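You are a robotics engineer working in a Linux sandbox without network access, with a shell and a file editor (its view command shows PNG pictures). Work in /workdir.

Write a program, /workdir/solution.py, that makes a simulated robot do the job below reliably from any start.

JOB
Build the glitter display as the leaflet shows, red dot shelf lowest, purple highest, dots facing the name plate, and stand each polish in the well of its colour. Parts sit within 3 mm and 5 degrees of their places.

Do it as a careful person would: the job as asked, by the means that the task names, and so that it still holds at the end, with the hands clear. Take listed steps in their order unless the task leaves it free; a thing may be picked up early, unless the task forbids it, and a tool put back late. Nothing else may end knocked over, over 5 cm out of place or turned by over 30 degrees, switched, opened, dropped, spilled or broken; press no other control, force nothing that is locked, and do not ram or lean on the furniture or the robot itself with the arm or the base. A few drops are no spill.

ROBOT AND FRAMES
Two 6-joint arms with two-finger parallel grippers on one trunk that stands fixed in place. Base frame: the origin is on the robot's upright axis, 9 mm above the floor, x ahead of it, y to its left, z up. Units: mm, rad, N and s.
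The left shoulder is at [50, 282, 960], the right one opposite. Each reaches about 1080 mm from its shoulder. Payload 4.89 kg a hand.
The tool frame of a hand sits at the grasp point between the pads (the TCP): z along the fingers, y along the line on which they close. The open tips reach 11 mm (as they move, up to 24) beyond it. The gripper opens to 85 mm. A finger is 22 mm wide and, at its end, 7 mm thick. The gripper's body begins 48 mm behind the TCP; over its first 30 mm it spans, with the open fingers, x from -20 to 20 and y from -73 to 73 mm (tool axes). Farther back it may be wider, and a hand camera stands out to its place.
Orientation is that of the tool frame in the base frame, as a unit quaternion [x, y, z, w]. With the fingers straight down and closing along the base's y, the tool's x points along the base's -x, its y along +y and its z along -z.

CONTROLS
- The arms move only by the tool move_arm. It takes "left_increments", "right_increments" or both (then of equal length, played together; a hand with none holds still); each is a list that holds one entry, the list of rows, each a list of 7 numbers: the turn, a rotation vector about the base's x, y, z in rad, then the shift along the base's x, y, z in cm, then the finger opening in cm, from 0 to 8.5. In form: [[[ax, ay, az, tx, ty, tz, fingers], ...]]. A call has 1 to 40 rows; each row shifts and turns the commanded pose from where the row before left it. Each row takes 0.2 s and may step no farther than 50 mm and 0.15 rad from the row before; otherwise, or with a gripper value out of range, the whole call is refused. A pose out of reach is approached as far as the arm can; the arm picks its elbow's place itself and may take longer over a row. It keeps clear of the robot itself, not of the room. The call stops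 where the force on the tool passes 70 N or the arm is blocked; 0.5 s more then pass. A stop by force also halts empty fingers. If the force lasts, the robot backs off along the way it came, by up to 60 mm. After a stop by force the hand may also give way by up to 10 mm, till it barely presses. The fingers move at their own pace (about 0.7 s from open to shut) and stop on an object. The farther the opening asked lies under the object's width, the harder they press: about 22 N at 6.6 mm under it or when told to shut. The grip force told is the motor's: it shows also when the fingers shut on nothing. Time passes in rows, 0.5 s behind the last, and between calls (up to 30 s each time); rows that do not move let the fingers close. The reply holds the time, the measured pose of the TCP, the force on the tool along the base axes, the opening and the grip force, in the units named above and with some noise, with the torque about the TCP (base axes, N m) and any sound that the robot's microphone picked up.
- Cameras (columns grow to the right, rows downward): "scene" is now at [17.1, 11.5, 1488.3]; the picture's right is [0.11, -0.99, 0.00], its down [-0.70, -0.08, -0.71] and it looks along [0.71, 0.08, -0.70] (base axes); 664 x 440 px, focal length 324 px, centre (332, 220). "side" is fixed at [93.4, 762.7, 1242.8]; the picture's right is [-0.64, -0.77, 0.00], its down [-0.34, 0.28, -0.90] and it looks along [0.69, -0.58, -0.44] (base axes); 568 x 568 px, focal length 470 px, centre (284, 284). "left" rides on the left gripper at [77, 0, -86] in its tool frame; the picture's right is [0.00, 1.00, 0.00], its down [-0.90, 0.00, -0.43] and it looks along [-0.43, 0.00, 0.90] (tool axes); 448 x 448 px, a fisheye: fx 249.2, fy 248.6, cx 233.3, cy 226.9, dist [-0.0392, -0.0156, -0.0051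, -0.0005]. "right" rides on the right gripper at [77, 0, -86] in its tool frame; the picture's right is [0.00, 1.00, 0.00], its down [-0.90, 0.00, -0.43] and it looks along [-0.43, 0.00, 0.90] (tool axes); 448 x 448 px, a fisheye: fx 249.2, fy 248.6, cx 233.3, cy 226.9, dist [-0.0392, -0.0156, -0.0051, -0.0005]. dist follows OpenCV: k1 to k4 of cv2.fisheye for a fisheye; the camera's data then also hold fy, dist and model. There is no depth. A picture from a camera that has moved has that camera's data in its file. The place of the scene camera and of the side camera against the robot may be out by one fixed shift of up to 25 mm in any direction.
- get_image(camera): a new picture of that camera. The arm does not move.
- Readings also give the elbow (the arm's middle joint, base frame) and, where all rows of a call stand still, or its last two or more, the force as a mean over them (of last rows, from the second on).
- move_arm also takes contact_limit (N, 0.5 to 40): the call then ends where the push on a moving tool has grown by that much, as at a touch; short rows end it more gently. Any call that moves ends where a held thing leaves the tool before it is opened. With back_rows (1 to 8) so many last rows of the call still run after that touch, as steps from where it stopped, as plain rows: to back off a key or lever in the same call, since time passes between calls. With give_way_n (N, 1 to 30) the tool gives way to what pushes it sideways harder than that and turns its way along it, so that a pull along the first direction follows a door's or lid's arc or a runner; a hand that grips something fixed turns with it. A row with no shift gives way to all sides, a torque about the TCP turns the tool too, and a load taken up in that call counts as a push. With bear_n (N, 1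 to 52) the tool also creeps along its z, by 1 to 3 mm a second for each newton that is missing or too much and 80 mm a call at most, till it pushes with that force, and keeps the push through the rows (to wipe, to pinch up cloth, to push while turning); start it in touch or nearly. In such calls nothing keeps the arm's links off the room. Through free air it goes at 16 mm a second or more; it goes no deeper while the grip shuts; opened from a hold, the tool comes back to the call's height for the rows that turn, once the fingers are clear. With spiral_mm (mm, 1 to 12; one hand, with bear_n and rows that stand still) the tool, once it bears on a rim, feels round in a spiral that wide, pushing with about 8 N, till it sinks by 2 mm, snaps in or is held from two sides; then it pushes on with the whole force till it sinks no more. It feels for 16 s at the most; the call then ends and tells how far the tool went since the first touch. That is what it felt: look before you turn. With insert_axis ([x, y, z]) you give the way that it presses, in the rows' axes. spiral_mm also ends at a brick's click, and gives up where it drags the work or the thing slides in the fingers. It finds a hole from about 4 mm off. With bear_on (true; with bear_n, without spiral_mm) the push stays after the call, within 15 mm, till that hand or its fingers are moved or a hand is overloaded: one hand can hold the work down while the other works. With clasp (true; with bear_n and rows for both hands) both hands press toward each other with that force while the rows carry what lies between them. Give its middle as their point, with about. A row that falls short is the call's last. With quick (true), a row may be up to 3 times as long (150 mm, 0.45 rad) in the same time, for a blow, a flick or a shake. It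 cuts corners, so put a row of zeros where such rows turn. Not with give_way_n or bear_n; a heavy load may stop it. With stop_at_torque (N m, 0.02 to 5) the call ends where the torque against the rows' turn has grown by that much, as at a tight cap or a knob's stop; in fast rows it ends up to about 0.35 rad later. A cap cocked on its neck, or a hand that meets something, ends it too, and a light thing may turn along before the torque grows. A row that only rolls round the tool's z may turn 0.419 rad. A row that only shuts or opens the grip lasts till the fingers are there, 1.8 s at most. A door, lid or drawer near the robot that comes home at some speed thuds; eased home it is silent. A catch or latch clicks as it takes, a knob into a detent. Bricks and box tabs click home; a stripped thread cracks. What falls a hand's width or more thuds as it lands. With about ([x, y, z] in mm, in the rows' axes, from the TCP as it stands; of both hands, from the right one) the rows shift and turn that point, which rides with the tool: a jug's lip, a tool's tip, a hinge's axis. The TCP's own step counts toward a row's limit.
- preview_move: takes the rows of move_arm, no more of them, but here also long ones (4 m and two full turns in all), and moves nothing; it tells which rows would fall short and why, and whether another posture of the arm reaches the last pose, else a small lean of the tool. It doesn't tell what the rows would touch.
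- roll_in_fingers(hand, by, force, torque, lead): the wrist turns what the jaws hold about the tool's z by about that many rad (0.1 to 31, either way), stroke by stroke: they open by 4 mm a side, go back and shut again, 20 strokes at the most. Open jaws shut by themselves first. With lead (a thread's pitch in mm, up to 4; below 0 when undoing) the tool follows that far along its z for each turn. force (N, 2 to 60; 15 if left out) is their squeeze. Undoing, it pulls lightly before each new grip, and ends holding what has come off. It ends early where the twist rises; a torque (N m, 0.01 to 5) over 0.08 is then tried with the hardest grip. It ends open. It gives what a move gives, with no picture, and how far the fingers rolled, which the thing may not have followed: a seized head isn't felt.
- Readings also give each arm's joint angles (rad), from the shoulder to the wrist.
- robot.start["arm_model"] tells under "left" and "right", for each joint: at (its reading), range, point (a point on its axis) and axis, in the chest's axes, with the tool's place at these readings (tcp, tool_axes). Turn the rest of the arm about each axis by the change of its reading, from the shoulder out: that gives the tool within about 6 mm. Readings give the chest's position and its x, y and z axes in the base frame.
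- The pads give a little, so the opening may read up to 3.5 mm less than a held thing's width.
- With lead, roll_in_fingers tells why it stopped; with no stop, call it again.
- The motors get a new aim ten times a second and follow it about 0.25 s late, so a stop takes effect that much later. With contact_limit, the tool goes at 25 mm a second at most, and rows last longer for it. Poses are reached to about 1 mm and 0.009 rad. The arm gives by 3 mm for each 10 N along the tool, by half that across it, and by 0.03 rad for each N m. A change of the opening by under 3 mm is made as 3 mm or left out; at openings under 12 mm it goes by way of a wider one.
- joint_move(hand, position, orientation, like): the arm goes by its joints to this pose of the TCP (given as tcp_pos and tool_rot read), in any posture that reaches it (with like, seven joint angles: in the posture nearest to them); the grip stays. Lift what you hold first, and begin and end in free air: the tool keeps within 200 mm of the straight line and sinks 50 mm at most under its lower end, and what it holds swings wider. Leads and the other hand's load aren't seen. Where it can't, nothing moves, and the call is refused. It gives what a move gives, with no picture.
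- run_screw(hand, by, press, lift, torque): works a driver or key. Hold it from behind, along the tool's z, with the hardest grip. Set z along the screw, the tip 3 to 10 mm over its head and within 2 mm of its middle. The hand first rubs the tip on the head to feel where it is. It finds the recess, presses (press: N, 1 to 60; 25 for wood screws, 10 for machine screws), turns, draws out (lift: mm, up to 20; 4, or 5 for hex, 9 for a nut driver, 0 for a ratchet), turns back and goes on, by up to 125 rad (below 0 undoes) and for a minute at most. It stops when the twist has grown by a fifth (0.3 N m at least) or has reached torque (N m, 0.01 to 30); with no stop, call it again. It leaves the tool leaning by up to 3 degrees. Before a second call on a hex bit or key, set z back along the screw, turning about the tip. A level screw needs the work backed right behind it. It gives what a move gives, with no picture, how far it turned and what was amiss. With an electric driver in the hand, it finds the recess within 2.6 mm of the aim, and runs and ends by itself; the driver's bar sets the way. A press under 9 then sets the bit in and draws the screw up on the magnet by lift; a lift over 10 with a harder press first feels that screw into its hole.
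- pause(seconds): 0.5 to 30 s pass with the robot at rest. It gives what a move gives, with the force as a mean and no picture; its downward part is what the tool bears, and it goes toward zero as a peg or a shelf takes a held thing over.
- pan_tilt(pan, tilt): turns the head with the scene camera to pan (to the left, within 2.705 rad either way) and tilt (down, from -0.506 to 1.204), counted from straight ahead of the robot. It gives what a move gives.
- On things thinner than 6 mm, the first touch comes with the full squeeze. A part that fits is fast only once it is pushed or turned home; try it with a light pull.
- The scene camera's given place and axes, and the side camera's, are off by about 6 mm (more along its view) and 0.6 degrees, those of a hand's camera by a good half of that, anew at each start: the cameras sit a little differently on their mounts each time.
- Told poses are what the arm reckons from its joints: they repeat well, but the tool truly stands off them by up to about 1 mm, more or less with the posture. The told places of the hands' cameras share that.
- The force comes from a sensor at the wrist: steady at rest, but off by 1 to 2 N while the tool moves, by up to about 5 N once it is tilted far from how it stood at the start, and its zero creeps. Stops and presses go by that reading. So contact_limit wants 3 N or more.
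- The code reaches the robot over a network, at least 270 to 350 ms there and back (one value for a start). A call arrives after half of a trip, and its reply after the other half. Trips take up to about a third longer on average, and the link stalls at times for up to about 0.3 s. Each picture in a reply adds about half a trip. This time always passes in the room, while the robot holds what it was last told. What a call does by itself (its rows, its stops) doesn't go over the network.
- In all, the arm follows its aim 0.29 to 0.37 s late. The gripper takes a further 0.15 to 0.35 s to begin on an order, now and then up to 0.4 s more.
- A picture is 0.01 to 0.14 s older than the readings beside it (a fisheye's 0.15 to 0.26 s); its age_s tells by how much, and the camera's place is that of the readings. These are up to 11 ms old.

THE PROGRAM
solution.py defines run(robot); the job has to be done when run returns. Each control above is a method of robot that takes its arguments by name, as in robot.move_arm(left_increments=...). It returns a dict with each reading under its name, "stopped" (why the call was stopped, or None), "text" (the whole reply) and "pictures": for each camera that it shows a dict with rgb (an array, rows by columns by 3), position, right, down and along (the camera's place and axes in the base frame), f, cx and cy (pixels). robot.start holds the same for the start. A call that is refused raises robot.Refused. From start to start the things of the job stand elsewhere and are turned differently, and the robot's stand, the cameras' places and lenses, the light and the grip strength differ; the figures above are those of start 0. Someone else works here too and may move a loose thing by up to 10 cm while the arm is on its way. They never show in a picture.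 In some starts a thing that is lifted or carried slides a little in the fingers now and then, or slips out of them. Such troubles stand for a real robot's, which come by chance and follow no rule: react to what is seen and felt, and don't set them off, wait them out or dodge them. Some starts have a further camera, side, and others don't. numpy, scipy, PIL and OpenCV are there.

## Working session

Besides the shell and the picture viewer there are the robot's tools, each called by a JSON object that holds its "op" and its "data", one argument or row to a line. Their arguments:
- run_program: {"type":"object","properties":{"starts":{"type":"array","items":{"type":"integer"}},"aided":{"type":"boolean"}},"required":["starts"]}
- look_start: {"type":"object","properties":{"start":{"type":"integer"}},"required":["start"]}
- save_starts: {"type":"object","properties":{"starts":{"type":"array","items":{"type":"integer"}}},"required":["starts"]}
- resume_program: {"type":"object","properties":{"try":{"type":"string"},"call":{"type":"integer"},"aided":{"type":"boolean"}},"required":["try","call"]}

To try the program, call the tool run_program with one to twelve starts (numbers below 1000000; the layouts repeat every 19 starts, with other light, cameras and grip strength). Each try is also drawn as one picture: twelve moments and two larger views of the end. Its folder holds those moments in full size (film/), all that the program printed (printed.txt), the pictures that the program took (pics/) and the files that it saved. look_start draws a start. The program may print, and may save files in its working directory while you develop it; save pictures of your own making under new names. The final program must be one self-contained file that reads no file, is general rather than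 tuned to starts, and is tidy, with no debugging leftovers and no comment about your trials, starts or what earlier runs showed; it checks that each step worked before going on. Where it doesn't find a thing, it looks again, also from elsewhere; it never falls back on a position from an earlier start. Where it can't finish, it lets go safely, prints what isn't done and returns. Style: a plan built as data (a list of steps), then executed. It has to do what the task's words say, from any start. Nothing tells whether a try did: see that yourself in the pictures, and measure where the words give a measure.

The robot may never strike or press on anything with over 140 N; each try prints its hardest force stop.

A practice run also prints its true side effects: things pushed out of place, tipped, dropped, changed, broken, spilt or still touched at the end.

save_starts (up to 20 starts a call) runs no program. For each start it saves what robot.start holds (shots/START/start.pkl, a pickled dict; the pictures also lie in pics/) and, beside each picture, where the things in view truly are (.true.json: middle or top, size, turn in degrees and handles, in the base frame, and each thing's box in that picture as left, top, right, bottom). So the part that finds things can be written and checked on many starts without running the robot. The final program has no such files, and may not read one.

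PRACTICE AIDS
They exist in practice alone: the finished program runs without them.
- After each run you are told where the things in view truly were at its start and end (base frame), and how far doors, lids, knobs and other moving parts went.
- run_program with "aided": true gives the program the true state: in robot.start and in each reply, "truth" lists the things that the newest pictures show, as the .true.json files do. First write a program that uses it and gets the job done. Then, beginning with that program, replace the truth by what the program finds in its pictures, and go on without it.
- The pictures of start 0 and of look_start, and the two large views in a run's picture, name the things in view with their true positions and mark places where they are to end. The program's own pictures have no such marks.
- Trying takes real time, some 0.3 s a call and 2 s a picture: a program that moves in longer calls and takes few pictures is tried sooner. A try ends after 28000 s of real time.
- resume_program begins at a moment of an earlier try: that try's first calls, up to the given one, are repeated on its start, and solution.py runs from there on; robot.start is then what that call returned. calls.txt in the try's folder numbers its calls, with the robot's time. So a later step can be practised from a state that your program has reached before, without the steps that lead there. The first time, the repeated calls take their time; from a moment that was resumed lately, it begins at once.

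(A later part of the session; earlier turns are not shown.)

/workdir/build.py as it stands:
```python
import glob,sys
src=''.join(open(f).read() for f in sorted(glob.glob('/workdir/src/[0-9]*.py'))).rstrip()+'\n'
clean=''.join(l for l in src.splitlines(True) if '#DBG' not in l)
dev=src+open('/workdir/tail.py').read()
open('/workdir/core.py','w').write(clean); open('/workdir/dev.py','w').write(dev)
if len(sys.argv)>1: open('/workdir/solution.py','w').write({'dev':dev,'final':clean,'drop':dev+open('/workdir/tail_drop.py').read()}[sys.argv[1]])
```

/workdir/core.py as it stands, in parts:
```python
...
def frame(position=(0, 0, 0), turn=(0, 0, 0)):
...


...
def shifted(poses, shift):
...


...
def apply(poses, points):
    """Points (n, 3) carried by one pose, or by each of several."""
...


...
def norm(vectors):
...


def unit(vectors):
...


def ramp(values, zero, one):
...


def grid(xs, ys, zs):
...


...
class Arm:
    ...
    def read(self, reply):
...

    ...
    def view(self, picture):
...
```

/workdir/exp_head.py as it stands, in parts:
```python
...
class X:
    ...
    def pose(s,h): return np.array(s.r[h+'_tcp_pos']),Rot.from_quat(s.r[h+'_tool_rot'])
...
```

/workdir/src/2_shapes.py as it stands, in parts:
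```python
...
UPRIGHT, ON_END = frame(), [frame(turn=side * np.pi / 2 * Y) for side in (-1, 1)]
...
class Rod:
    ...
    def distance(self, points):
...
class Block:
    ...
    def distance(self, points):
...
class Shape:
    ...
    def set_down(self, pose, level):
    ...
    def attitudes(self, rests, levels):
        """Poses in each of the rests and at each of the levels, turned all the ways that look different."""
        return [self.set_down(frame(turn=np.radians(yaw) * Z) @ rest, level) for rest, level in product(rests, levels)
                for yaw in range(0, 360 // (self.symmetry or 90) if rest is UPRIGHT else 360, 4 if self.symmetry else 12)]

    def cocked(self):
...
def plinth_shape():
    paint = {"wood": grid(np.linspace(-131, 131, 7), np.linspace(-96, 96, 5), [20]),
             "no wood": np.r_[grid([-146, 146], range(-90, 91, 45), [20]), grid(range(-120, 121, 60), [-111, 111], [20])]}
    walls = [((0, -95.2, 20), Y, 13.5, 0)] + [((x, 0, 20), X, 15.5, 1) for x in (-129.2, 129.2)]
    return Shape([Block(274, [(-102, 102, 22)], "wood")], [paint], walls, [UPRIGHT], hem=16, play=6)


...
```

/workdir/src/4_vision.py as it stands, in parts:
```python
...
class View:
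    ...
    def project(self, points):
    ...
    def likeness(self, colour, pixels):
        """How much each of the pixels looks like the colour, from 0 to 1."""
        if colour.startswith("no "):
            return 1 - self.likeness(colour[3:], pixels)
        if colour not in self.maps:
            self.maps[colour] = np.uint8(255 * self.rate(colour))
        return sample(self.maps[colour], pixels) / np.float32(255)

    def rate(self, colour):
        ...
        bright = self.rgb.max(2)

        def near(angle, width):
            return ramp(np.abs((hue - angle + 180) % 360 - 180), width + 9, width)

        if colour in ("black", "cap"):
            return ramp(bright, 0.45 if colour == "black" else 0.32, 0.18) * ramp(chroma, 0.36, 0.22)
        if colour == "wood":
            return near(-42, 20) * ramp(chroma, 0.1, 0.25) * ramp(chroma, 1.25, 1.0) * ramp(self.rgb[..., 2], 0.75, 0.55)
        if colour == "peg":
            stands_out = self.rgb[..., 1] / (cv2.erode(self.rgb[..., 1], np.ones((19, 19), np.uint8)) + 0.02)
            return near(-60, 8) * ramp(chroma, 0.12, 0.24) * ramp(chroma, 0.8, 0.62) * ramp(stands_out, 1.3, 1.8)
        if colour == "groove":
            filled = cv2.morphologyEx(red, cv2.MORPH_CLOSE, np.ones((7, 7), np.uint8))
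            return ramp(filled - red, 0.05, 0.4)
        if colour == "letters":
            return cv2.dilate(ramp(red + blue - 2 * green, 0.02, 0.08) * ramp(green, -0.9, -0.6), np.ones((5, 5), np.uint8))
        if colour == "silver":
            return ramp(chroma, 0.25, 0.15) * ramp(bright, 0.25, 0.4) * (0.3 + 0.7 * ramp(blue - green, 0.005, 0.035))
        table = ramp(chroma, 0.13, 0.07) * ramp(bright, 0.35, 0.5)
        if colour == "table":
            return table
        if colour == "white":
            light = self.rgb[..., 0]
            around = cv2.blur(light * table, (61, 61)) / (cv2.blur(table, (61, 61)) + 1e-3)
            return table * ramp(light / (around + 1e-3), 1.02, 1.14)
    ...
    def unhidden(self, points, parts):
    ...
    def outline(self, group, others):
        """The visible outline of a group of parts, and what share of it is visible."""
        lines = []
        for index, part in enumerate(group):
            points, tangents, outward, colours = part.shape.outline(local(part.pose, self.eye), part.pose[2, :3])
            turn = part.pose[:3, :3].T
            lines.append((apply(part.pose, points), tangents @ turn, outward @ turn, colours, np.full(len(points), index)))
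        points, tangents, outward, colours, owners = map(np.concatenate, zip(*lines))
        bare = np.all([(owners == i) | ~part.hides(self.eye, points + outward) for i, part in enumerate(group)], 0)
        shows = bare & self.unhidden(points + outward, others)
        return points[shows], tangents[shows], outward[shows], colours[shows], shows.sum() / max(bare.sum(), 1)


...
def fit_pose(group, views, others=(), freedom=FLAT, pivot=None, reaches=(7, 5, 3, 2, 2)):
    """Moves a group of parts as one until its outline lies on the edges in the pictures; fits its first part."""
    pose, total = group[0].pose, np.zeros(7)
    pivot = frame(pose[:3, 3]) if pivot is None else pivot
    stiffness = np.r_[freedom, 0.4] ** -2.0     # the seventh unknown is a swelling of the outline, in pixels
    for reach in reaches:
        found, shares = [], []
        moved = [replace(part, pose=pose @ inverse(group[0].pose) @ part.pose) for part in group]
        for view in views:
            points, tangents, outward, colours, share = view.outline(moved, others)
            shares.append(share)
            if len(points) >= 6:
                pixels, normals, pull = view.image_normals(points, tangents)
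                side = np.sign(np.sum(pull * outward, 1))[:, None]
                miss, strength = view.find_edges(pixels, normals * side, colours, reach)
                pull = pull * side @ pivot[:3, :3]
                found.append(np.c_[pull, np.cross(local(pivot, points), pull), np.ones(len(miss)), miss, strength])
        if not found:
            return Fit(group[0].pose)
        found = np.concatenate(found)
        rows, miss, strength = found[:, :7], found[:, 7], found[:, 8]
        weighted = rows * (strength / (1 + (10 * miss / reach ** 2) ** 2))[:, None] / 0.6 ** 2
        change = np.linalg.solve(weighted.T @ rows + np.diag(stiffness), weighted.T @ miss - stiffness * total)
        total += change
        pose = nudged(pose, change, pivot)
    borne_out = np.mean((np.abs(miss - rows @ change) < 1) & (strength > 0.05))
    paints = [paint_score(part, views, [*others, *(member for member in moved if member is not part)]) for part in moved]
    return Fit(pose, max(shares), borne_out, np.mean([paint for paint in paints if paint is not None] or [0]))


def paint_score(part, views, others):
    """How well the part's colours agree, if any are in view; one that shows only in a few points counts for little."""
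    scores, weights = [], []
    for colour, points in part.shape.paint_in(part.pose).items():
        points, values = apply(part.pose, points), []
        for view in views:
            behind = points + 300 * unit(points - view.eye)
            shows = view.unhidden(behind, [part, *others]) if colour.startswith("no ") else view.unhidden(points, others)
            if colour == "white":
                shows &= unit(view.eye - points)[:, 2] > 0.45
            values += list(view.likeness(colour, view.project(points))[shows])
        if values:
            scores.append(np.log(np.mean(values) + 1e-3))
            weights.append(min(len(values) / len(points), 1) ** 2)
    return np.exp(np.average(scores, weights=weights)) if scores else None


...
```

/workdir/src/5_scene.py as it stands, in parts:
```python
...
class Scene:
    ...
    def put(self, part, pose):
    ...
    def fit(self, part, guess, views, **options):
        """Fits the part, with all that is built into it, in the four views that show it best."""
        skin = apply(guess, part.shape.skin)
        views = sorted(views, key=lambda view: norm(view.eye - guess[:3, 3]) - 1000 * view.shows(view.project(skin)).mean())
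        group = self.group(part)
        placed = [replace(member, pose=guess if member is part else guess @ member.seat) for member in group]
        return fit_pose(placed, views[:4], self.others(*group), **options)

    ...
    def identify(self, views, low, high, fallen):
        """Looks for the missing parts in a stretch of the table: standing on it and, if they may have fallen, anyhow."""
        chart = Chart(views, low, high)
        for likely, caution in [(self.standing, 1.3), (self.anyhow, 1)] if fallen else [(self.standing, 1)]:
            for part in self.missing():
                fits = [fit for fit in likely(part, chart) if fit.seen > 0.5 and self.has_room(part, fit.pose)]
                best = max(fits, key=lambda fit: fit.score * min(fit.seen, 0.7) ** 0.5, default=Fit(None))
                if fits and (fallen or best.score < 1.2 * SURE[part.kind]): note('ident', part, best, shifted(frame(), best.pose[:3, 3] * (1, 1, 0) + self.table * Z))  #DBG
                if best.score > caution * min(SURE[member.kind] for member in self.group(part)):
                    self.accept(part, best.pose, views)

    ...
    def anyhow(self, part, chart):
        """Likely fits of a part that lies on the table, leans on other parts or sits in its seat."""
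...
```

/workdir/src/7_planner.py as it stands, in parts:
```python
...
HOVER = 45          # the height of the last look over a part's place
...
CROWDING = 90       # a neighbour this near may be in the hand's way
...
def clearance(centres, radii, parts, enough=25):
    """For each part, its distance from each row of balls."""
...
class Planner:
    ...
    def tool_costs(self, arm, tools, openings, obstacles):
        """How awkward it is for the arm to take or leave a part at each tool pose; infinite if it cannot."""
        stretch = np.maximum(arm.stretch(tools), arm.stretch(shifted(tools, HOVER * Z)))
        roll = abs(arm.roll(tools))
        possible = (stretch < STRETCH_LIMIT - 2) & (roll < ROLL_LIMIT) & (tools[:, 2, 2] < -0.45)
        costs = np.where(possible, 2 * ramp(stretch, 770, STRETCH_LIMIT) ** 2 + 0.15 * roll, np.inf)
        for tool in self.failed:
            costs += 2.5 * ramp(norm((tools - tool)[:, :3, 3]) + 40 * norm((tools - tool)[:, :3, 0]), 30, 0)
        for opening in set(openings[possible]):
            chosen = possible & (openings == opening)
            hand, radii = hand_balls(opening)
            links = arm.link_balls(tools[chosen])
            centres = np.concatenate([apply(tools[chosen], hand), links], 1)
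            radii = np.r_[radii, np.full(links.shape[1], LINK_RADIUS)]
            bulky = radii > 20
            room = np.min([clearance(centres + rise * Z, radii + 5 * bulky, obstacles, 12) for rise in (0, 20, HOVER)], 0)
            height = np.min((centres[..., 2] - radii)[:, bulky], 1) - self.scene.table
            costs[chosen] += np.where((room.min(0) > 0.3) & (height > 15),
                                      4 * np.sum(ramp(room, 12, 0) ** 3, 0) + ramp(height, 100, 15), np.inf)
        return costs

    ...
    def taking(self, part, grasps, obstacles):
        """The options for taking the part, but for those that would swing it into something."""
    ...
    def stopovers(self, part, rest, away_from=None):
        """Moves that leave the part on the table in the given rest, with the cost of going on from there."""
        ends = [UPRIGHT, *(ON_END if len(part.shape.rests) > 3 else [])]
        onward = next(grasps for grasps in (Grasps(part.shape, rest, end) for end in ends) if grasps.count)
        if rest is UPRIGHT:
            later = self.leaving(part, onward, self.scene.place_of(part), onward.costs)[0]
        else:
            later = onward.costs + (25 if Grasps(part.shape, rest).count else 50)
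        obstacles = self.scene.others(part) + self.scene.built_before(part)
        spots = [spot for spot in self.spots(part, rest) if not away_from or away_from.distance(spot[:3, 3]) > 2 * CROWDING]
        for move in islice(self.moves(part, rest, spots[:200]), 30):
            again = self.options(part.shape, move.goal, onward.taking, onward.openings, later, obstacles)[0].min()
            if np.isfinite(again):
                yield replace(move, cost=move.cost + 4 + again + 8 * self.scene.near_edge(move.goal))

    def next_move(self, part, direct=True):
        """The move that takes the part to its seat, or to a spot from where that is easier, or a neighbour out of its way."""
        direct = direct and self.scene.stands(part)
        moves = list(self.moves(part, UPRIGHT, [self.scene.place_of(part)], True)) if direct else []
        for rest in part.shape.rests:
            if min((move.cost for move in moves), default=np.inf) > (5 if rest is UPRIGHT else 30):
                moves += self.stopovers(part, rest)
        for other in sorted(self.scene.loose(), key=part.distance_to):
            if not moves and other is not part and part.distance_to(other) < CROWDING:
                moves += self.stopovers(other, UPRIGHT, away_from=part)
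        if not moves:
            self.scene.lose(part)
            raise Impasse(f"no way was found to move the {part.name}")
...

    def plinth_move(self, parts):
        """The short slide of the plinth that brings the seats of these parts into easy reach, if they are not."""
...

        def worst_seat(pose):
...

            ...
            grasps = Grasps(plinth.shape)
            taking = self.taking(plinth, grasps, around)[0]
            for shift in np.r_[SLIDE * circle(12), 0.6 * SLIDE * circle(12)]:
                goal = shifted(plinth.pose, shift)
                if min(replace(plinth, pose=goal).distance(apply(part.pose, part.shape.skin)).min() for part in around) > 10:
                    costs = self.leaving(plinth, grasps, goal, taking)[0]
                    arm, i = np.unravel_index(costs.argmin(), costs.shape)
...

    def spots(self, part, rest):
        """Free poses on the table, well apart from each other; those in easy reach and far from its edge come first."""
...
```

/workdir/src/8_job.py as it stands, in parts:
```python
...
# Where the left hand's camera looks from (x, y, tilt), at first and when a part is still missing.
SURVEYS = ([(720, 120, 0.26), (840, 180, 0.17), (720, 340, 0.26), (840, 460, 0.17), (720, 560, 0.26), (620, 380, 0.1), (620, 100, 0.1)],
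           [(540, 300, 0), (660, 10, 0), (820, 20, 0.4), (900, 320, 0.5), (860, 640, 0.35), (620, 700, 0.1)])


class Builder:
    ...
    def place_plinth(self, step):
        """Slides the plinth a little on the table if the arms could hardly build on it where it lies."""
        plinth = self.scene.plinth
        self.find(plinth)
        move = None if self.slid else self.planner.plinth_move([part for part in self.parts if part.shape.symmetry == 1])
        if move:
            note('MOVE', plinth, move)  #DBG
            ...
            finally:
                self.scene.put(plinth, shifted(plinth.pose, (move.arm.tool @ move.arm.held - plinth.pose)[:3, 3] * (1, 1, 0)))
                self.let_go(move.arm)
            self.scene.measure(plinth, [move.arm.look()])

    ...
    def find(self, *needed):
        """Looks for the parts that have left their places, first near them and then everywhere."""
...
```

```bash
cd /workdir && cat ed.py && cp -r src src_ctx4 && python3 - <<'E'
import re
def sub(f,a,b):
    p='src/'+f; s=open(p).read(); assert s.count(a)==1,(f,a,s.count(a)); open(p,'w').write(s.replace(a,b))
sub('2_shapes.py','''        return [self.set_down(frame(turn=np.radians(yaw) * Z) @ rest, level) for rest, level in product(rests, levels)
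                for yaw in range(0, 360 // (self.symmetry or 90) if rest is UPRIGHT else 360, 4 if self.symmetry else 12)]
''','''        spacing = 4 if self.symmetry else 12
        return [self.set_down(frame(turn=np.radians(yaw) * Z) @ rest, level) for rest, level in product(rests, levels)
                for yaw in range(0, 360 // (self.symmetry or 90) if rest is UPRIGHT else 360, spacing)]
''')
sub('2_shapes.py','''    paint = {"wood": grid(np.linspace(-131, 131, 7), np.linspace(-96, 96, 5), [20]),
             "no wood": np.r_[grid([-146, 146], range(-90, 91, 45), [20]), grid(range(-120, 121, 60), [-111, 111], [20])]}
''','''    beyond = np.r_[grid([-146, 146], range(-90, 91, 45), [20]), grid(range(-120, 121, 60), [-111, 111], [20])]
    paint = {"wood": grid(np.linspace(-131, 131, 7), np.linspace(-96, 96, 5), [20]), "no wood": beyond}
''')
sub('4_vision.py','''            return near(-42, 20) * ramp(chroma, 0.1, 0.25) * ramp(chroma, 1.25, 1.0) * ramp(self.rgb[..., 2], 0.75, 0.55)
''','''            muted = ramp(chroma, 0.1, 0.25) * ramp(chroma, 1.25, 1.0)
            return near(-42, 20) * muted * ramp(self.rgb[..., 2], 0.75, 0.55)
''')
sub('4_vision.py','''            return cv2.dilate(ramp(red + blue - 2 * green, 0.02, 0.08) * ramp(green, -0.9, -0.6), np.ones((5, 5), np.uint8))
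''','''            ink = ramp(red + blue - 2 * green, 0.02, 0.08) * ramp(green, -0.9, -0.6)
            return cv2.dilate(ink, np.ones((5, 5), np.uint8))
''')
sub('4_vision.py','''            turn = part.pose[:3, :3].T
            lines.append((apply(part.pose, points), tangents @ turn, outward @ turn, colours, np.full(len(points), index)))
''','''            turn, owners = part.pose[:3, :3].T, np.full(len(points), index)
            lines.append((apply(part.pose, points), tangents @ turn, outward @ turn, colours, owners))
''')
sub('4_vision.py','''    paints = [paint_score(part, views, [*others, *(member for member in moved if member is not part)]) for part in moved]
''','''    paints = [paint_score(part, views, [other for other in (*others, *moved) if other is not part]) for part in moved]
''')
sub('4_vision.py','''            behind = points + 300 * unit(points - view.eye)
            shows = view.unhidden(behind, [part, *others]) if colour.startswith("no ") else view.unhidden(points, others)
''','''            if colour.startswith("no "):
                shows = view.unhidden(points + 300 * unit(points - view.eye), [part, *others])
            else:
                shows = view.unhidden(points, others)
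''')
sub('5_scene.py','''        skin = apply(guess, part.shape.skin)
        views = sorted(views, key=lambda view: norm(view.eye - guess[:3, 3]) - 1000 * view.shows(view.project(skin)).mean())
''','''        skin, place = apply(guess, part.shape.skin), guess[:3, 3]
        views = sorted(views, key=lambda view: norm(view.eye - place) - 1000 * view.shows(view.project(skin)).mean())
''')
sub('5_scene.py','''"""Looks for the missing parts in a stretch of the table: standing on it and, if they may have fallen, anyhow."""''','''"""Looks for the missing parts in a stretch of the table: standing or, if they may have fallen, anyhow."""''')
sub('7_planner.py','''            room = np.min([clearance(centres + rise * Z, radii + 5 * bulky, obstacles, 12) for rise in (0, 20, HOVER)], 0)
''','''            room = np.min([clearance(centres + rise * Z, radii + 5 * bulky, obstacles, 12)
                           for rise in (0, 20, HOVER)], 0)
''')
sub('7_planner.py','''        spots = [spot for spot in self.spots(part, rest) if not away_from or away_from.distance(spot[:3, 3]) > 2 * CROWDING]
''','''        spots = [spot for spot in self.spots(part, rest)
                 if not away_from or away_from.distance(spot[:3, 3]) > 2 * CROWDING]
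''')
sub('7_planner.py','''"""The move that takes the part to its seat, or to a spot from where that is easier, or a neighbour out of its way."""''','''"""The move that takes the part to its seat or to a handier spot, or else a neighbour out of its way."""''')
sub('7_planner.py','''            taking = self.taking(plinth, grasps, around)[0]
''','''            taking = self.taking(plinth, grasps, around)[0]
            skins = np.concatenate([apply(part.pose, part.shape.skin) for part in around])
''')
sub('7_planner.py','''                if min(replace(plinth, pose=goal).distance(apply(part.pose, part.shape.skin)).min() for part in around) > 10:
''','''                if replace(plinth, pose=goal).distance(skins).min() > 10:
''')
sub('8_job.py','''SURVEYS = ([(720, 120, 0.26), (840, 180, 0.17), (720, 340, 0.26), (840, 460, 0.17), (720, 560, 0.26), (620, 380, 0.1), (620, 100, 0.1)],
''','''SURVEYS = ([(720, 120, 0.26), (840, 180, 0.17), (720, 340, 0.26), (840, 460, 0.17), (720, 560, 0.26),
            (620, 380, 0.1), (620, 100, 0.1)],
''')
sub('8_job.py','''        plinth = self.scene.plinth
        self.find(plinth)
        move = None if self.slid else self.planner.plinth_move([part for part in self.parts if part.shape.symmetry == 1])
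''','''        plinth, framework = self.scene.plinth, [part for part in self.parts if part.kind in ("cheek", "shelf")]
        self.find(plinth)
        move = None if self.slid else self.planner.plinth_move(framework)
''')
sub('8_job.py','''                self.scene.put(plinth, shifted(plinth.pose, (move.arm.tool @ move.arm.held - plinth.pose)[:3, 3] * (1, 1, 0)))
''','''                travelled = (move.arm.tool @ move.arm.held - plinth.pose)[:3, 3] * (1, 1, 0)
                self.scene.put(plinth, shifted(plinth.pose, travelled))
''')
E
python3 build.py final && python3 lint.py && head -30 fakesim.py && (time python3 fakesim.py 3 | tail -3)
```

```text
def sub(f,a,b,n=1):
    f='/workdir/'+f; s=open(f).read(); assert s.count(a)>=1,(f,a); open(f,'w').write(s.replace(a,b,n))
def between(f,a,b,new):
    f='/workdir/'+f; s=open(f).read(); i=s.index(a); j=s.index(b,i) if b else len(s); open(f,'w').write(s[:i]+new+s[j:])
unused run 1595
arg unused outline up
arg unused take_stock step
arg unused inspect step
arg unused withdraw step
1227 122 poses = np.concatenate([shifted(turned, place) for place in grid(range(560, 980, 20), range(-500, 501, 20), [0])])
"""Blind smoke test of the motion code: perfect robot, vision stubbed."""
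import sys,pickle,time,dev
from dev import *
from truthlib import truth
class Fake:
    class Refused(Exception): pass
    def __init__(s,n):
        s.start=pickle.load(open(f'shots/{n}/start.pkl','rb')); s.p={h:frame(s.start[h+'_tcp_pos'],np.pi*Y) for h in('left','right')}; s.rows=0; s.w=0
    def move_arm(s,**k):
        h='left' if 'left_increments' in k else 'right'; R=np.array(k[h+'_increments'][0]); assert len(R)<=40 and norm(R[:,:3]).max()<.15 and norm(R[:,3:6]).max()<5
        for r in R: s.p[h]=nudged(s.p[h],np.r_[10*r[3:6],r[:3]],frame(s.p[h][:3,3])); a=B.arms[h=='right']; assert a.stretch(s.p[h])<815.5 and abs(a.roll(s.p[h]))<3.04,(a.stretch(s.p[h]),a.roll(s.p[h]))
        s.rows+=len(R)
        return {h+'_tcp_pos':s.p[h][:3,3],h+'_tool_rot':Rotation.from_matrix(s.p[h][:3,:3]).as_quat(),h+'_opening':R[-1,6]*10 or s.w,'stopped':None}
n=int(sys.argv[1]); rob=Fake(n); plan=make_plan(); B=Builder(rob,[s.part for s in plan if s.part]); sc=B.scene; T=truth(n); sc.table=T[0]['foot_top_z'][0]
for p in sc.parts:
    tt=[t for t in T if {'polish':p.name.split()[0]+' glitter','cheek':'cheek'}.get(p.kind,p.name) in t['name']]
    t=tt[0] if tt else dict(centre=[800,560],yaw=0); tt and T.remove(t); sc.put(p,frame([*t['centre'][:2],sc.table],np.radians(t['yaw'])*Z))
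    if p.name in sys.argv[2:]: p.pose=p.shape.set_down(p.pose@p.shape.rests[-1],sc.table)
import types
Arm.picture=lambda s:0; Arm.view=lambda s,p:types.SimpleNamespace(tool=s.tool); sc.measure=sc.review=sc.check_seats=sc.identify=lambda *a,**k:0; B.seen_in_hand=lambda a,v,h,r:Fit(h,1,1,1); dev.calibrate=lambda p,m:m
def nt(tag,part,*a):
    if tag=='MOVE':
        rob.w=a[0].width
        if part.name in sys.argv[2:]: note(tag,part,*a)
dev.note=nt; t0=time.time(); B.survey(); dev.make_plan=lambda:plan; dev.Builder=lambda *a:B; dev._run(rob)
print('rows',rob.rows,'cpu',time.time()-t0)
The display is built.
rows 2162 cpu 76.18135476112366
real	1m17.251s
user	1m13.257s
sys	0m1.269s
```

```bash
cd /workdir && python3 - <<'E'
from ed import sub
sub('src/7_planner.py','''        poses = np.concatenate([shifted(turned, place) for place in grid(range(560, 980, 20), range(-500, 501, 20), [0])])
''','''        places = grid(range(560, 980, 20), range(-500, 501, 20), [0])
        poses = np.concatenate([shifted(turned, place) for place in places])
''')
E
python3 build.py dev && python3 lint.py && tail -3 solution.py | cut -c1-100
```

```text
unused run 1596
arg unused outline up
arg unused take_stock step
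arg unused inspect step
arg unused withdraw step
    except Exception: print(traceback.format_exc()[-900:])
    finally:
        if type(robot).__name__ != 'Fake': pickle.dump((dict(robot.start, pictures={k: dict(p, rgb=N
```

{"op": "run_program", "data": {
  "starts": [57,58,59,60,61,62,63,64,65,66]
}}

```text
start 57: the program ran to its end; ended at 980 s after 343 calls; force stops 0; side effects: none; picture: runs/014_start57/film.png
truly, at the start (base frame, mm): display plinth middle [855.0, 115.0, 745.0], turned -90.0 degrees; stepped cheek middle [926.0, -88.0, 780.0], turned -97.0 degrees; stepped cheek middle [918.0, -143.0, 780.0], turned -86.0 degrees; name plate middle [673.0, 200.0, 749.0], turned 124.0 degrees; ruby red glitter nail polish middle [1018.0, -206.0, 761.0], turned 0.0 degrees; frost silver glitter nail polish middle [820.0, -200.0, 761.0], turned 138.0 degrees; deep navy glitter nail polish middle [816.0, -323.0, 761.0], turned -52.0 degrees; red dot shelf middle [921.0, 379.0, 742.0], turned -178.0 degrees; old gold glitter nail polish middle [753.0, -325.0, 761.0], turned -86.0 degrees; fern green glitter nail polish middle [773.0, -83.0, 761.0], turned 140.0 degrees; rose pink glitter nail polish middle [1041.0, 29.0, 761.0], turned -2.0 degrees; coal black glitter nail polish middle [648.0, -376.0, 761.0], turned -31.0 degrees; gold dot shelf middle [844.0, 298.0, 742.0], turned -1.0 degrees; grape purple glitter nail polish middle [1066.0, -288.0, 761.0], turned -56.0 degrees; blaze orange glitter nail polish middle [939.0, -270.0, 761.0], turned 73.0 degrees; lagoon teal glitter nail polish middle [665.0, -244.0, 761.0], turned -19.0 degrees
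truly, at the end (base frame, mm): display plinth middle [850.0, 115.0, 745.0], turned -89.0 degrees; stepped cheek middle [864.0, 230.0, 794.0], turned -89.0 degrees; stepped cheek middle [867.0, 2.0, 794.0], turned -89.0 degrees; name plate middle [769.0, 114.0, 763.0], turned 91.0 degrees; ruby red glitter nail polish middle [816.0, 168.0, 803.0], turned 16.0 degrees; frost silver glitter nail polish middle [818.0, 115.0, 803.0], turned 168.0 degrees; deep navy glitter nail polish middle [817.0, 60.0, 803.0], turned -21.0 degrees; red dot shelf middle [816.0, 115.0, 778.0], turned -89.0 degrees; old gold glitter nail polish middle [866.0, 196.0, 831.0], turned -39.0 degrees; fern green glitter nail polish middle [866.0, 143.0, 831.0], turned 156.0 degrees; rose pink glitter nail polish middle [866.0, 89.0, 831.0], turned -121.0 degrees; coal black glitter nail polish middle [867.0, 35.0, 831.0], turned 0.0 degrees; gold dot shelf middle [866.0, 116.0, 806.0], turned -89.0 degrees; grape purple glitter nail polish middle [916.0, 171.0, 859.0], turned -41.0 degrees; blaze orange glitter nail polish middle [915.0, 117.0, 859.0], turned 103.0 degrees; lagoon teal glitter nail polish middle [916.0, 63.0, 859.0], turned 12.0 degrees

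start 58: the program ran to its end; ended at 1051 s after 360 calls; force stops 0; side effects: none; picture: runs/014_start58/film.png
truly, at the start (base frame, mm): display plinth middle [889.0, 143.0, 757.0], turned 91.0 degrees; stepped cheek middle [865.0, -30.0, 791.0], turned -86.0 degrees; stepped cheek middle [872.0, -81.0, 791.0], turned -93.0 degrees; name plate middle [658.0, 221.0, 761.0], turned -106.0 degrees; ruby red glitter nail polish middle [731.0, 34.0, 772.0], turned 32.0 degrees; frost silver glitter nail polish middle [1002.0, -132.0, 772.0], turned 27.0 degrees; deep navy glitter nail polish middle [708.0, 114.0, 772.0], turned -140.0 degrees; red dot shelf middle [733.0, 440.0, 754.0], turned 3.0 degrees; old gold glitter nail polish middle [1014.0, -213.0, 772.0], turned -88.0 degrees; fern green glitter nail polish middle [661.0, -44.0, 772.0], turned 130.0 degrees; rose pink glitter nail polish middle [746.0, -139.0, 772.0], turned -164.0 degrees; coal black glitter nail polish middle [1004.0, -286.0, 772.0], turned 133.0 degrees; gold dot shelf middle [767.0, 332.0, 754.0], turned -4.0 degrees; grape purple glitter nail polish middle [665.0, -195.0, 772.0], turned 44.0 degrees; blaze orange glitter nail polish middle [801.0, -303.0, 772.0], turned 132.0 degrees; lagoon teal glitter nail polish middle [830.0, -182.0, 772.0], turned -19.0 degrees
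truly, at the end (base frame, mm): display plinth middle [889.0, 144.0, 757.0], turned 92.0 degrees; stepped cheek middle [877.0, 29.0, 805.0], turned 92.0 degrees; stepped cheek middle [871.0, 258.0, 805.0], turned 92.0 degrees; name plate middle [971.0, 146.0, 775.0], turned -88.0 degrees; ruby red glitter nail polish middle [926.0, 91.0, 814.0], turned -131.0 degrees; frost silver glitter nail polish middle [924.0, 144.0, 814.0], turned -107.0 degrees; deep navy glitter nail polish middle [922.0, 198.0, 814.0], turned 72.0 degrees; red dot shelf middle [923.0, 145.0, 790.0], turned 92.0 degrees; old gold glitter nail polish middle [877.0, 62.0, 842.0], turned -12.0 degrees; fern green glitter nail polish middle [876.0, 115.0, 842.0], turned 148.0 degrees; rose pink glitter nail polish middle [874.0, 169.0, 842.0], turned -147.0 degrees; coal black glitter nail polish middle [873.0, 223.0, 842.0], turned 166.0 degrees; gold dot shelf middle [874.0, 143.0, 818.0], turned 92.0 degrees; grape purple glitter nail polish middle [827.0, 87.0, 870.0], turned 61.0 degrees; blaze orange glitter nail polish middle [825.0, 140.0, 870.0], turned 165.0 degrees; lagoon teal glitter nail polish middle [823.0, 194.0, 870.0], turned -1.0 degrees

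start 59: the program ran to its end; ended at 905 s after 339 calls; force stops 0; side effects: none; picture: runs/014_start59/film.png
truly, at the start (base frame, mm): display plinth middle [833.0, 8.0, 741.0], turned -95.0 degrees; stepped cheek middle [857.0, -172.0, 776.0], turned -99.0 degrees; stepped cheek middle [835.0, -218.0, 776.0], turned -88.0 degrees; name plate middle [658.0, 5.0, 745.0], turned 48.0 degrees; ruby red glitter nail polish middle [830.0, -463.0, 757.0], turned -177.0 degrees; frost silver glitter nail polish middle [901.0, -299.0, 757.0], turned -120.0 degrees; deep navy glitter nail polish middle [994.0, -227.0, 757.0], turned -72.0 degrees; red dot shelf middle [843.0, 291.0, 738.0], turned -5.0 degrees; old gold glitter nail polish middle [980.0, -150.0, 757.0], turned -57.0 degrees; fern green glitter nail polish middle [700.0, -306.0, 757.0], turned -6.0 degrees; rose pink glitter nail polish middle [957.0, -410.0, 757.0], turned -56.0 degrees; coal black glitter nail polish middle [641.0, -272.0, 757.0], turned -13.0 degrees; gold dot shelf middle [764.0, 220.0, 738.0], turned 173.0 degrees; grape purple glitter nail polish middle [752.0, -348.0, 757.0], turned -166.0 degrees; blaze orange glitter nail polish middle [698.0, -251.0, 757.0], turned -175.0 degrees; lagoon teal glitter nail polish middle [663.0, -162.0, 757.0], turned 129.0 degrees
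truly, at the end (base frame, mm): display plinth middle [823.0, 6.0, 741.0], turned -100.0 degrees; stepped cheek middle [818.0, -109.0, 790.0], turned -99.0 degrees; stepped cheek middle [857.0, 115.0, 790.0], turned -100.0 degrees; name plate middle [742.0, 19.0, 759.0], turned 80.0 degrees; ruby red glitter nail polish middle [798.0, 65.0, 799.0], turned -141.0 degrees; frost silver glitter nail polish middle [789.0, 10.0, 799.0], turned -99.0 degrees; deep navy glitter nail polish middle [779.0, -42.0, 799.0], turned -51.0 degrees; red dot shelf middle [788.0, 12.0, 774.0], turned -100.0 degrees; old gold glitter nail polish middle [851.0, 82.0, 827.0], turned -52.0 degrees; fern green glitter nail polish middle [842.0, 30.0, 827.0], turned 14.0 degrees; rose pink glitter nail polish middle [832.0, -23.0, 827.0], turned -20.0 degrees; coal black glitter nail polish middle [824.0, -76.0, 827.0], turned 7.0 degrees; gold dot shelf middle [838.0, 4.0, 802.0], turned -100.0 degrees; grape purple glitter nail polish middle [896.0, 46.0, 855.0], turned -145.0 degrees; blaze orange glitter nail polish middle [886.0, -6.0, 855.0], turned -155.0 degrees; lagoon teal glitter nail polish middle [877.0, -59.0, 855.0], turned 134.0 degrees

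start 60: the program ran to its end; ended at 958 s after 341 calls; force stops 0; side effects: none; picture: runs/014_start60/film.png
truly, at the start (base frame, mm): display plinth middle [900.0, 114.0, 749.0], turned -95.0 degrees; stepped cheek middle [885.0, -74.0, 784.0], turned -96.0 degrees; stepped cheek middle [887.0, -111.0, 784.0], turned -94.0 degrees; name plate middle [1031.0, -42.0, 753.0], turned 90.0 degrees; ruby red glitter nail polish middle [694.0, -350.0, 765.0], turned -51.0 degrees; frost silver glitter nail polish middle [750.0, -255.0, 765.0], turned 105.0 degrees; deep navy glitter nail polish middle [861.0, -343.0, 765.0], turned -29.0 degrees; red dot shelf middle [928.0, 407.0, 746.0], turned 1.0 degrees; old gold glitter nail polish middle [815.0, -200.0, 765.0], turned -60.0 degrees; fern green glitter nail polish middle [752.0, -120.0, 765.0], turned 75.0 degrees; rose pink glitter nail polish middle [898.0, -164.0, 765.0], turned -174.0 degrees; coal black glitter nail polish middle [686.0, -287.0, 765.0], turned 88.0 degrees; gold dot shelf middle [924.0, 323.0, 746.0], turned -2.0 degrees; grape purple glitter nail polish middle [674.0, -55.0, 765.0], turned 73.0 degrees; blaze orange glitter nail polish middle [916.0, -235.0, 765.0], turned -178.0 degrees; lagoon teal glitter nail polish middle [1017.0, -168.0, 765.0], turned 113.0 degrees
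truly, at the end (base frame, mm): display plinth middle [859.0, 113.0, 749.0], turned -95.0 degrees; stepped cheek middle [885.0, 225.0, 798.0], turned -96.0 degrees; stepped cheek middle [864.0, -2.0, 798.0], turned -95.0 degrees; name plate middle [778.0, 121.0, 767.0], turned 84.0 degrees; ruby red glitter nail polish middle [829.0, 170.0, 807.0], turned -12.0 degrees; frost silver glitter nail polish middle [824.0, 116.0, 807.0], turned 130.0 degrees; deep navy glitter nail polish middle [819.0, 63.0, 807.0], turned -4.0 degrees; red dot shelf middle [824.0, 117.0, 782.0], turned -95.0 degrees; old gold glitter nail polish middle [882.0, 192.0, 835.0], turned -36.0 degrees; fern green glitter nail polish middle [877.0, 139.0, 835.0], turned 100.0 degrees; rose pink glitter nail polish middle [872.0, 85.0, 835.0], turned -164.0 degrees; coal black glitter nail polish middle [865.0, 32.0, 835.0], turned 113.0 degrees; gold dot shelf middle [874.0, 112.0, 810.0], turned -95.0 degrees; grape purple glitter nail polish middle [928.0, 162.0, 863.0], turned 98.0 degrees; blaze orange glitter nail polish middle [924.0, 108.0, 863.0], turned -153.0 degrees; lagoon teal glitter nail polish middle [920.0, 54.0, 863.0], turned 137.0 degrees

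start 61: the program ran to its end; ended at 1004 s after 361 calls; force stops 0; side effects: none; picture: runs/014_start61/film.png
truly, at the start (base frame, mm): display plinth middle [881.0, 50.0, 748.0], turned 171.0 degrees; stepped cheek middle [900.0, -123.0, 783.0], turned -117.0 degrees; stepped cheek middle [913.0, -194.0, 783.0], turned -100.0 degrees; name plate middle [701.0, 75.0, 752.0], turned -95.0 degrees; ruby red glitter nail polish middle [676.0, -110.0, 764.0], turned -27.0 degrees; frost silver glitter nail polish middle [788.0, -257.0, 764.0], turned -60.0 degrees; deep navy glitter nail polish middle [679.0, -356.0, 764.0], turned -61.0 degrees; red dot shelf middle [874.0, 322.0, 745.0], turned -6.0 degrees; old gold glitter nail polish middle [922.0, -453.0, 764.0], turned 34.0 degrees; fern green glitter nail polish middle [733.0, -122.0, 764.0], turned 174.0 degrees; rose pink glitter nail polish middle [646.0, -235.0, 764.0], turned -160.0 degrees; coal black glitter nail polish middle [725.0, -201.0, 764.0], turned 2.0 degrees; gold dot shelf middle [941.0, 221.0, 745.0], turned 4.0 degrees; grape purple glitter nail polish middle [854.0, -305.0, 764.0], turned -47.0 degrees; blaze orange glitter nail polish middle [917.0, -326.0, 764.0], turned -47.0 degrees; lagoon teal glitter nail polish middle [1036.0, -400.0, 764.0], turned -104.0 degrees
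truly, at the end (base frame, mm): display plinth middle [880.0, 49.0, 748.0], turned 171.0 degrees; stepped cheek middle [990.0, 16.0, 797.0], turned 171.0 degrees; stepped cheek middle [765.0, 51.0, 797.0], turned 171.0 degrees; name plate middle [892.0, 129.0, 766.0], turned -9.0 degrees; ruby red glitter nail polish middle [939.0, 73.0, 806.0], turned -51.0 degrees; frost silver glitter nail polish middle [885.0, 81.0, 806.0], turned -84.0 degrees; deep navy glitter nail polish middle [832.0, 91.0, 806.0], turned -161.0 degrees; red dot shelf middle [885.0, 82.0, 781.0], turned 171.0 degrees; old gold glitter nail polish middle [958.0, 21.0, 834.0], turned 100.0 degrees; fern green glitter nail polish middle [904.0, 29.0, 834.0], turned 150.0 degrees; rose pink glitter nail polish middle [851.0, 37.0, 834.0], turned 176.0 degrees; coal black glitter nail polish middle [799.0, 46.0, 834.0], turned -7.0 degrees; gold dot shelf middle [878.0, 34.0, 809.0], turned 171.0 degrees; grape purple glitter nail polish middle [924.0, -24.0, 862.0], turned -26.0 degrees; blaze orange glitter nail polish middle [869.0, -15.0, 862.0], turned -25.0 degrees; lagoon teal glitter nail polish middle [816.0, -7.0, 862.0], turned -82.0 degrees

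start 62: the program ran to its end; ended at 1029 s after 368 calls; force stops 0; side effects: none; picture: runs/014_start62/film.png
truly, at the start (base frame, mm): display plinth middle [906.0, 175.0, 751.0], turned -176.0 degrees; stepped cheek middle [837.0, -48.0, 786.0], turned -94.0 degrees; stepped cheek middle [896.0, -100.0, 786.0], turned -90.0 degrees; name plate middle [814.0, -264.0, 755.0], turned 72.0 degrees; ruby red glitter nail polish middle [634.0, -130.0, 767.0], turned 154.0 degrees; frost silver glitter nail polish middle [1021.0, -139.0, 767.0], turned -91.0 degrees; deep navy glitter nail polish middle [754.0, -236.0, 767.0], turned -148.0 degrees; red dot shelf middle [887.0, 421.0, 748.0], turned -4.0 degrees; old gold glitter nail polish middle [871.0, -257.0, 767.0], turned 158.0 degrees; fern green glitter nail polish middle [898.0, -178.0, 767.0], turned -171.0 degrees; rose pink glitter nail polish middle [834.0, 2.0, 767.0], turned 66.0 degrees; coal black glitter nail polish middle [653.0, -36.0, 767.0], turned 70.0 degrees; gold dot shelf middle [879.0, 344.0, 748.0], turned -1.0 degrees; grape purple glitter nail polish middle [814.0, -375.0, 767.0], turned -110.0 degrees; blaze orange glitter nail polish middle [697.0, 159.0, 767.0], turned -124.0 degrees; lagoon teal glitter nail polish middle [922.0, -340.0, 767.0], turned -7.0 degrees
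truly, at the end (base frame, mm): display plinth middle [906.0, 175.0, 751.0], turned -175.0 degrees; stepped cheek middle [794.0, 150.0, 800.0], turned -175.0 degrees; stepped cheek middle [1021.0, 169.0, 800.0], turned -175.0 degrees; name plate middle [898.0, 256.0, 769.0], turned 5.0 degrees; ruby red glitter nail polish middle [956.0, 213.0, 809.0], turned 144.0 degrees; frost silver glitter nail polish middle [903.0, 209.0, 809.0], turned -116.0 degrees; deep navy glitter nail polish middle [849.0, 204.0, 809.0], turned -142.0 degrees; red dot shelf middle [903.0, 209.0, 784.0], turned -175.0 degrees; old gold glitter nail polish middle [987.0, 166.0, 837.0], turned 132.0 degrees; fern green glitter nail polish middle [934.0, 162.0, 837.0], turned 149.0 degrees; rose pink glitter nail polish middle [880.0, 157.0, 837.0], turned 26.0 degrees; coal black glitter nail polish middle [827.0, 152.0, 837.0], turned 91.0 degrees; gold dot shelf middle [908.0, 160.0, 812.0], turned -175.0 degrees; grape purple glitter nail polish middle [965.0, 114.0, 865.0], turned 149.0 degrees; blaze orange glitter nail polish middle [913.0, 110.0, 865.0], turned -119.0 degrees; lagoon teal glitter nail polish middle [858.0, 105.0, 865.0], turned 28.0 degrees

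start 63: the program ran to its end; ended at 1026 s after 363 calls; force stops 0; side effects: none; picture: runs/014_start63/film.png
truly, at the start (base frame, mm): display plinth middle [836.0, 39.0, 756.0], turned -92.0 degrees; stepped cheek middle [903.0, -133.0, 791.0], turned -97.0 degrees; stepped cheek middle [860.0, -234.0, 791.0], turned -79.0 degrees; name plate middle [625.0, 89.0, 760.0], turned -119.0 degrees; ruby red glitter nail polish middle [685.0, -286.0, 772.0], turned 145.0 degrees; frost silver glitter nail polish middle [619.0, -406.0, 772.0], turned -23.0 degrees; deep navy glitter nail polish middle [689.0, -110.0, 772.0], turned -37.0 degrees; red dot shelf middle [892.0, 508.0, 753.0], turned -178.0 degrees; old gold glitter nail polish middle [932.0, -336.0, 772.0], turned -15.0 degrees; fern green glitter nail polish middle [1019.0, -156.0, 772.0], turned -7.0 degrees; rose pink glitter nail polish middle [637.0, -173.0, 772.0], turned 88.0 degrees; coal black glitter nail polish middle [913.0, -430.0, 772.0], turned -91.0 degrees; gold dot shelf middle [799.0, 243.0, 753.0], turned 175.0 degrees; grape purple glitter nail polish middle [751.0, -224.0, 772.0], turned -84.0 degrees; blaze orange glitter nail polish middle [1048.0, -352.0, 772.0], turned -96.0 degrees; lagoon teal glitter nail polish middle [791.0, -318.0, 772.0], turned -75.0 degrees
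truly, at the end (base frame, mm): display plinth middle [834.0, 42.0, 756.0], turned -92.0 degrees; stepped cheek middle [853.0, 155.0, 805.0], turned -92.0 degrees; stepped cheek middle [846.0, -73.0, 805.0], turned -91.0 degrees; name plate middle [752.0, 44.0, 774.0], turned -92.0 degrees; ruby red glitter nail polish middle [801.0, 97.0, 814.0], turned 175.0 degrees; frost silver glitter nail polish middle [800.0, 43.0, 814.0], turned 21.0 degrees; deep navy glitter nail polish middle [797.0, -11.0, 814.0], turned -24.0 degrees; red dot shelf middle [799.0, 43.0, 789.0], turned -92.0 degrees; old gold glitter nail polish middle [852.0, 121.0, 842.0], turned 13.0 degrees; fern green glitter nail polish middle [849.0, 67.0, 842.0], turned 7.0 degrees; rose pink glitter nail polish middle [848.0, 14.0, 842.0], turned 101.0 degrees; coal black glitter nail polish middle [847.0, -40.0, 842.0], turned -63.0 degrees; gold dot shelf middle [849.0, 41.0, 817.0], turned -92.0 degrees; grape purple glitter nail polish middle [900.0, 92.0, 870.0], turned -70.0 degrees; blaze orange glitter nail polish middle [899.0, 40.0, 870.0], turned 27.0 degrees; lagoon teal glitter nail polish middle [897.0, -14.0, 870.0], turned -47.0 degrees

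start 64: the program ran to its end; ended at 909 s after 326 calls; force stops 0; side effects: none; picture: runs/014_start64/film.png
truly, at the start (base frame, mm): display plinth middle [802.0, 205.0, 741.0], turned -82.0 degrees; stepped cheek middle [889.0, 22.0, 776.0], turned -78.0 degrees; stepped cheek middle [850.0, -82.0, 776.0], turned -75.0 degrees; name plate middle [627.0, 148.0, 745.0], turned 84.0 degrees; ruby red glitter nail polish middle [923.0, -180.0, 757.0], turned -12.0 degrees; frost silver glitter nail polish middle [741.0, -135.0, 757.0], turned -94.0 degrees; deep navy glitter nail polish middle [721.0, -250.0, 757.0], turned -51.0 degrees; red dot shelf middle [710.0, 481.0, 738.0], turned 10.0 degrees; old gold glitter nail polish middle [1043.0, -116.0, 757.0], turned 33.0 degrees; fern green glitter nail polish middle [925.0, -298.0, 757.0], turned 83.0 degrees; rose pink glitter nail polish middle [1007.0, -31.0, 757.0], turned -76.0 degrees; coal black glitter nail polish middle [733.0, -70.0, 757.0], turned -177.0 degrees; gold dot shelf middle [837.0, 420.0, 738.0], turned -175.0 degrees; grape purple glitter nail polish middle [756.0, 6.0, 757.0], turned 41.0 degrees; blaze orange glitter nail polish middle [674.0, -138.0, 757.0], turned 156.0 degrees; lagoon teal glitter nail polish middle [812.0, -238.0, 757.0], turned -32.0 degrees
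truly, at the end (base frame, mm): display plinth middle [802.0, 205.0, 741.0], turned -82.0 degrees; stepped cheek middle [801.0, 319.0, 790.0], turned -82.0 degrees; stepped cheek middle [832.0, 94.0, 790.0], turned -82.0 degrees; name plate middle [720.0, 194.0, 759.0], turned 98.0 degrees; ruby red glitter nail polish middle [759.0, 253.0, 799.0], turned 26.0 degrees; frost silver glitter nail polish middle [768.0, 200.0, 799.0], turned -69.0 degrees; deep navy glitter nail polish middle [775.0, 147.0, 799.0], turned -28.0 degrees; red dot shelf middle [766.0, 199.0, 774.0], turned -82.0 degrees; old gold glitter nail polish middle [805.0, 286.0, 827.0], turned 57.0 degrees; fern green glitter nail polish middle [813.0, 233.0, 827.0], turned 121.0 degrees; rose pink glitter nail polish middle [820.0, 179.0, 827.0], turned -68.0 degrees; coal black glitter nail polish middle [827.0, 126.0, 827.0], turned -154.0 degrees; gold dot shelf middle [816.0, 207.0, 802.0], turned -82.0 degrees; grape purple glitter nail polish middle [858.0, 267.0, 855.0], turned 48.0 degrees; blaze orange glitter nail polish middle [866.0, 213.0, 855.0], turned 178.0 degrees; lagoon teal glitter nail polish middle [873.0, 161.0, 855.0], turned 6.0 degrees

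start 65: the program ran to its end; ended at 905 s after 325 calls; force stops 0; side effects: none; picture: runs/014_start65/film.png
truly, at the start (base frame, mm): display plinth middle [903.0, 158.0, 755.0], turned -84.0 degrees; stepped cheek middle [900.0, -26.0, 790.0], turned -88.0 degrees; stepped cheek middle [879.0, -73.0, 790.0], turned -84.0 degrees; name plate middle [721.0, 258.0, 759.0], turned 71.0 degrees; ruby red glitter nail polish middle [687.0, -237.0, 771.0], turned 147.0 degrees; frost silver glitter nail polish middle [719.0, -173.0, 771.0], turned -49.0 degrees; deep navy glitter nail polish middle [1045.0, -297.0, 771.0], turned -108.0 degrees; red dot shelf middle [876.0, 440.0, 752.0], turned -1.0 degrees; old gold glitter nail polish middle [1067.0, -83.0, 771.0], turned -11.0 degrees; fern green glitter nail polish middle [717.0, 107.0, 771.0], turned -159.0 degrees; rose pink glitter nail polish middle [784.0, -172.0, 771.0], turned 6.0 degrees; coal black glitter nail polish middle [801.0, -241.0, 771.0], turned -143.0 degrees; gold dot shelf middle [888.0, 368.0, 752.0], turned -2.0 degrees; grape purple glitter nail polish middle [867.0, -201.0, 771.0], turned -11.0 degrees; blaze orange glitter nail polish middle [710.0, -23.0, 771.0], turned -18.0 degrees; lagoon teal glitter nail polish middle [931.0, -237.0, 771.0], turned -165.0 degrees
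truly, at the end (base frame, mm): display plinth middle [901.0, 159.0, 755.0], turned -83.0 degrees; stepped cheek middle [929.0, 47.0, 804.0], turned -83.0 degrees; stepped cheek middle [902.0, 274.0, 804.0], turned -83.0 degrees; name plate middle [819.0, 149.0, 773.0], turned -83.0 degrees; ruby red glitter nail polish middle [861.0, 209.0, 813.0], turned -175.0 degrees; frost silver glitter nail polish middle [867.0, 154.0, 813.0], turned -26.0 degrees; deep navy glitter nail polish middle [873.0, 101.0, 813.0], turned -86.0 degrees; red dot shelf middle [867.0, 155.0, 788.0], turned -83.0 degrees; old gold glitter nail polish middle [906.0, 241.0, 841.0], turned -4.0 degrees; fern green glitter nail polish middle [911.0, 186.0, 841.0], turned -151.0 degrees; rose pink glitter nail polish middle [919.0, 134.0, 841.0], turned 28.0 degrees; coal black glitter nail polish middle [925.0, 80.0, 841.0], turned -121.0 degrees; gold dot shelf middle [915.0, 161.0, 816.0], turned -83.0 degrees; grape purple glitter nail polish middle [959.0, 220.0, 869.0], turned 11.0 degrees; blaze orange glitter nail polish middle [965.0, 168.0, 869.0], turned 3.0 degrees; lagoon teal glitter nail polish middle [972.0, 114.0, 869.0], turned 142.0 degrees

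start 66: the program ran to its end; ended at 934 s after 345 calls; force stops 0; side effects: none; picture: runs/014_start66/film.png
truly, at the start (base frame, mm): display plinth middle [812.0, 211.0, 749.0], turned -85.0 degrees; stepped cheek middle [875.0, 42.0, 784.0], turned -79.0 degrees; stepped cheek middle [855.0, -25.0, 784.0], turned -79.0 degrees; name plate middle [660.0, 130.0, 753.0], turned 123.0 degrees; ruby red glitter nail polish middle [994.0, -243.0, 765.0], turned 151.0 degrees; frost silver glitter nail polish middle [587.0, 142.0, 765.0], turned -85.0 degrees; deep navy glitter nail polish middle [890.0, -121.0, 765.0], turned 175.0 degrees; red dot shelf middle [772.0, 491.0, 746.0], turned 5.0 degrees; old gold glitter nail polish middle [819.0, -119.0, 765.0], turned 42.0 degrees; fern green glitter nail polish middle [647.0, -130.0, 765.0], turned 70.0 degrees; rose pink glitter nail polish middle [750.0, -246.0, 765.0], turned -58.0 degrees; coal black glitter nail polish middle [713.0, 14.0, 765.0], turned 69.0 degrees; gold dot shelf middle [809.0, 417.0, 746.0], turned -172.0 degrees; grape purple glitter nail polish middle [858.0, -212.0, 765.0], turned -30.0 degrees; blaze orange glitter nail polish middle [978.0, 149.0, 765.0], turned 163.0 degrees; lagoon teal glitter nail polish middle [639.0, -33.0, 765.0], turned -26.0 degrees
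truly, at the end (base frame, mm): display plinth middle [808.0, 215.0, 749.0], turned -84.0 degrees; stepped cheek middle [811.0, 330.0, 798.0], turned -84.0 degrees; stepped cheek middle [836.0, 104.0, 798.0], turned -84.0 degrees; name plate middle [727.0, 206.0, 767.0], turned 96.0 degrees; ruby red glitter nail polish middle [768.0, 263.0, 807.0], turned -172.0 degrees; frost silver glitter nail polish middle [775.0, 211.0, 807.0], turned -77.0 degrees; deep navy glitter nail polish middle [781.0, 158.0, 807.0], turned -163.0 degrees; red dot shelf middle [773.0, 211.0, 782.0], turned -84.0 degrees; old gold glitter nail polish middle [815.0, 296.0, 835.0], turned 79.0 degrees; fern green glitter nail polish middle [821.0, 242.0, 835.0], turned 91.0 degrees; rose pink glitter nail polish middle [827.0, 190.0, 835.0], turned -22.0 degrees; coal black glitter nail polish middle [832.0, 136.0, 835.0], turned 76.0 degrees; gold dot shelf middle [824.0, 217.0, 810.0], turned -83.0 degrees; grape purple glitter nail polish middle [868.0, 275.0, 863.0], turned 22.0 degrees; blaze orange glitter nail polish middle [873.0, 222.0, 863.0], turned 95.0 degrees; lagoon teal glitter nail polish middle [879.0, 169.0, 863.0], turned -5.0 degrees
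```

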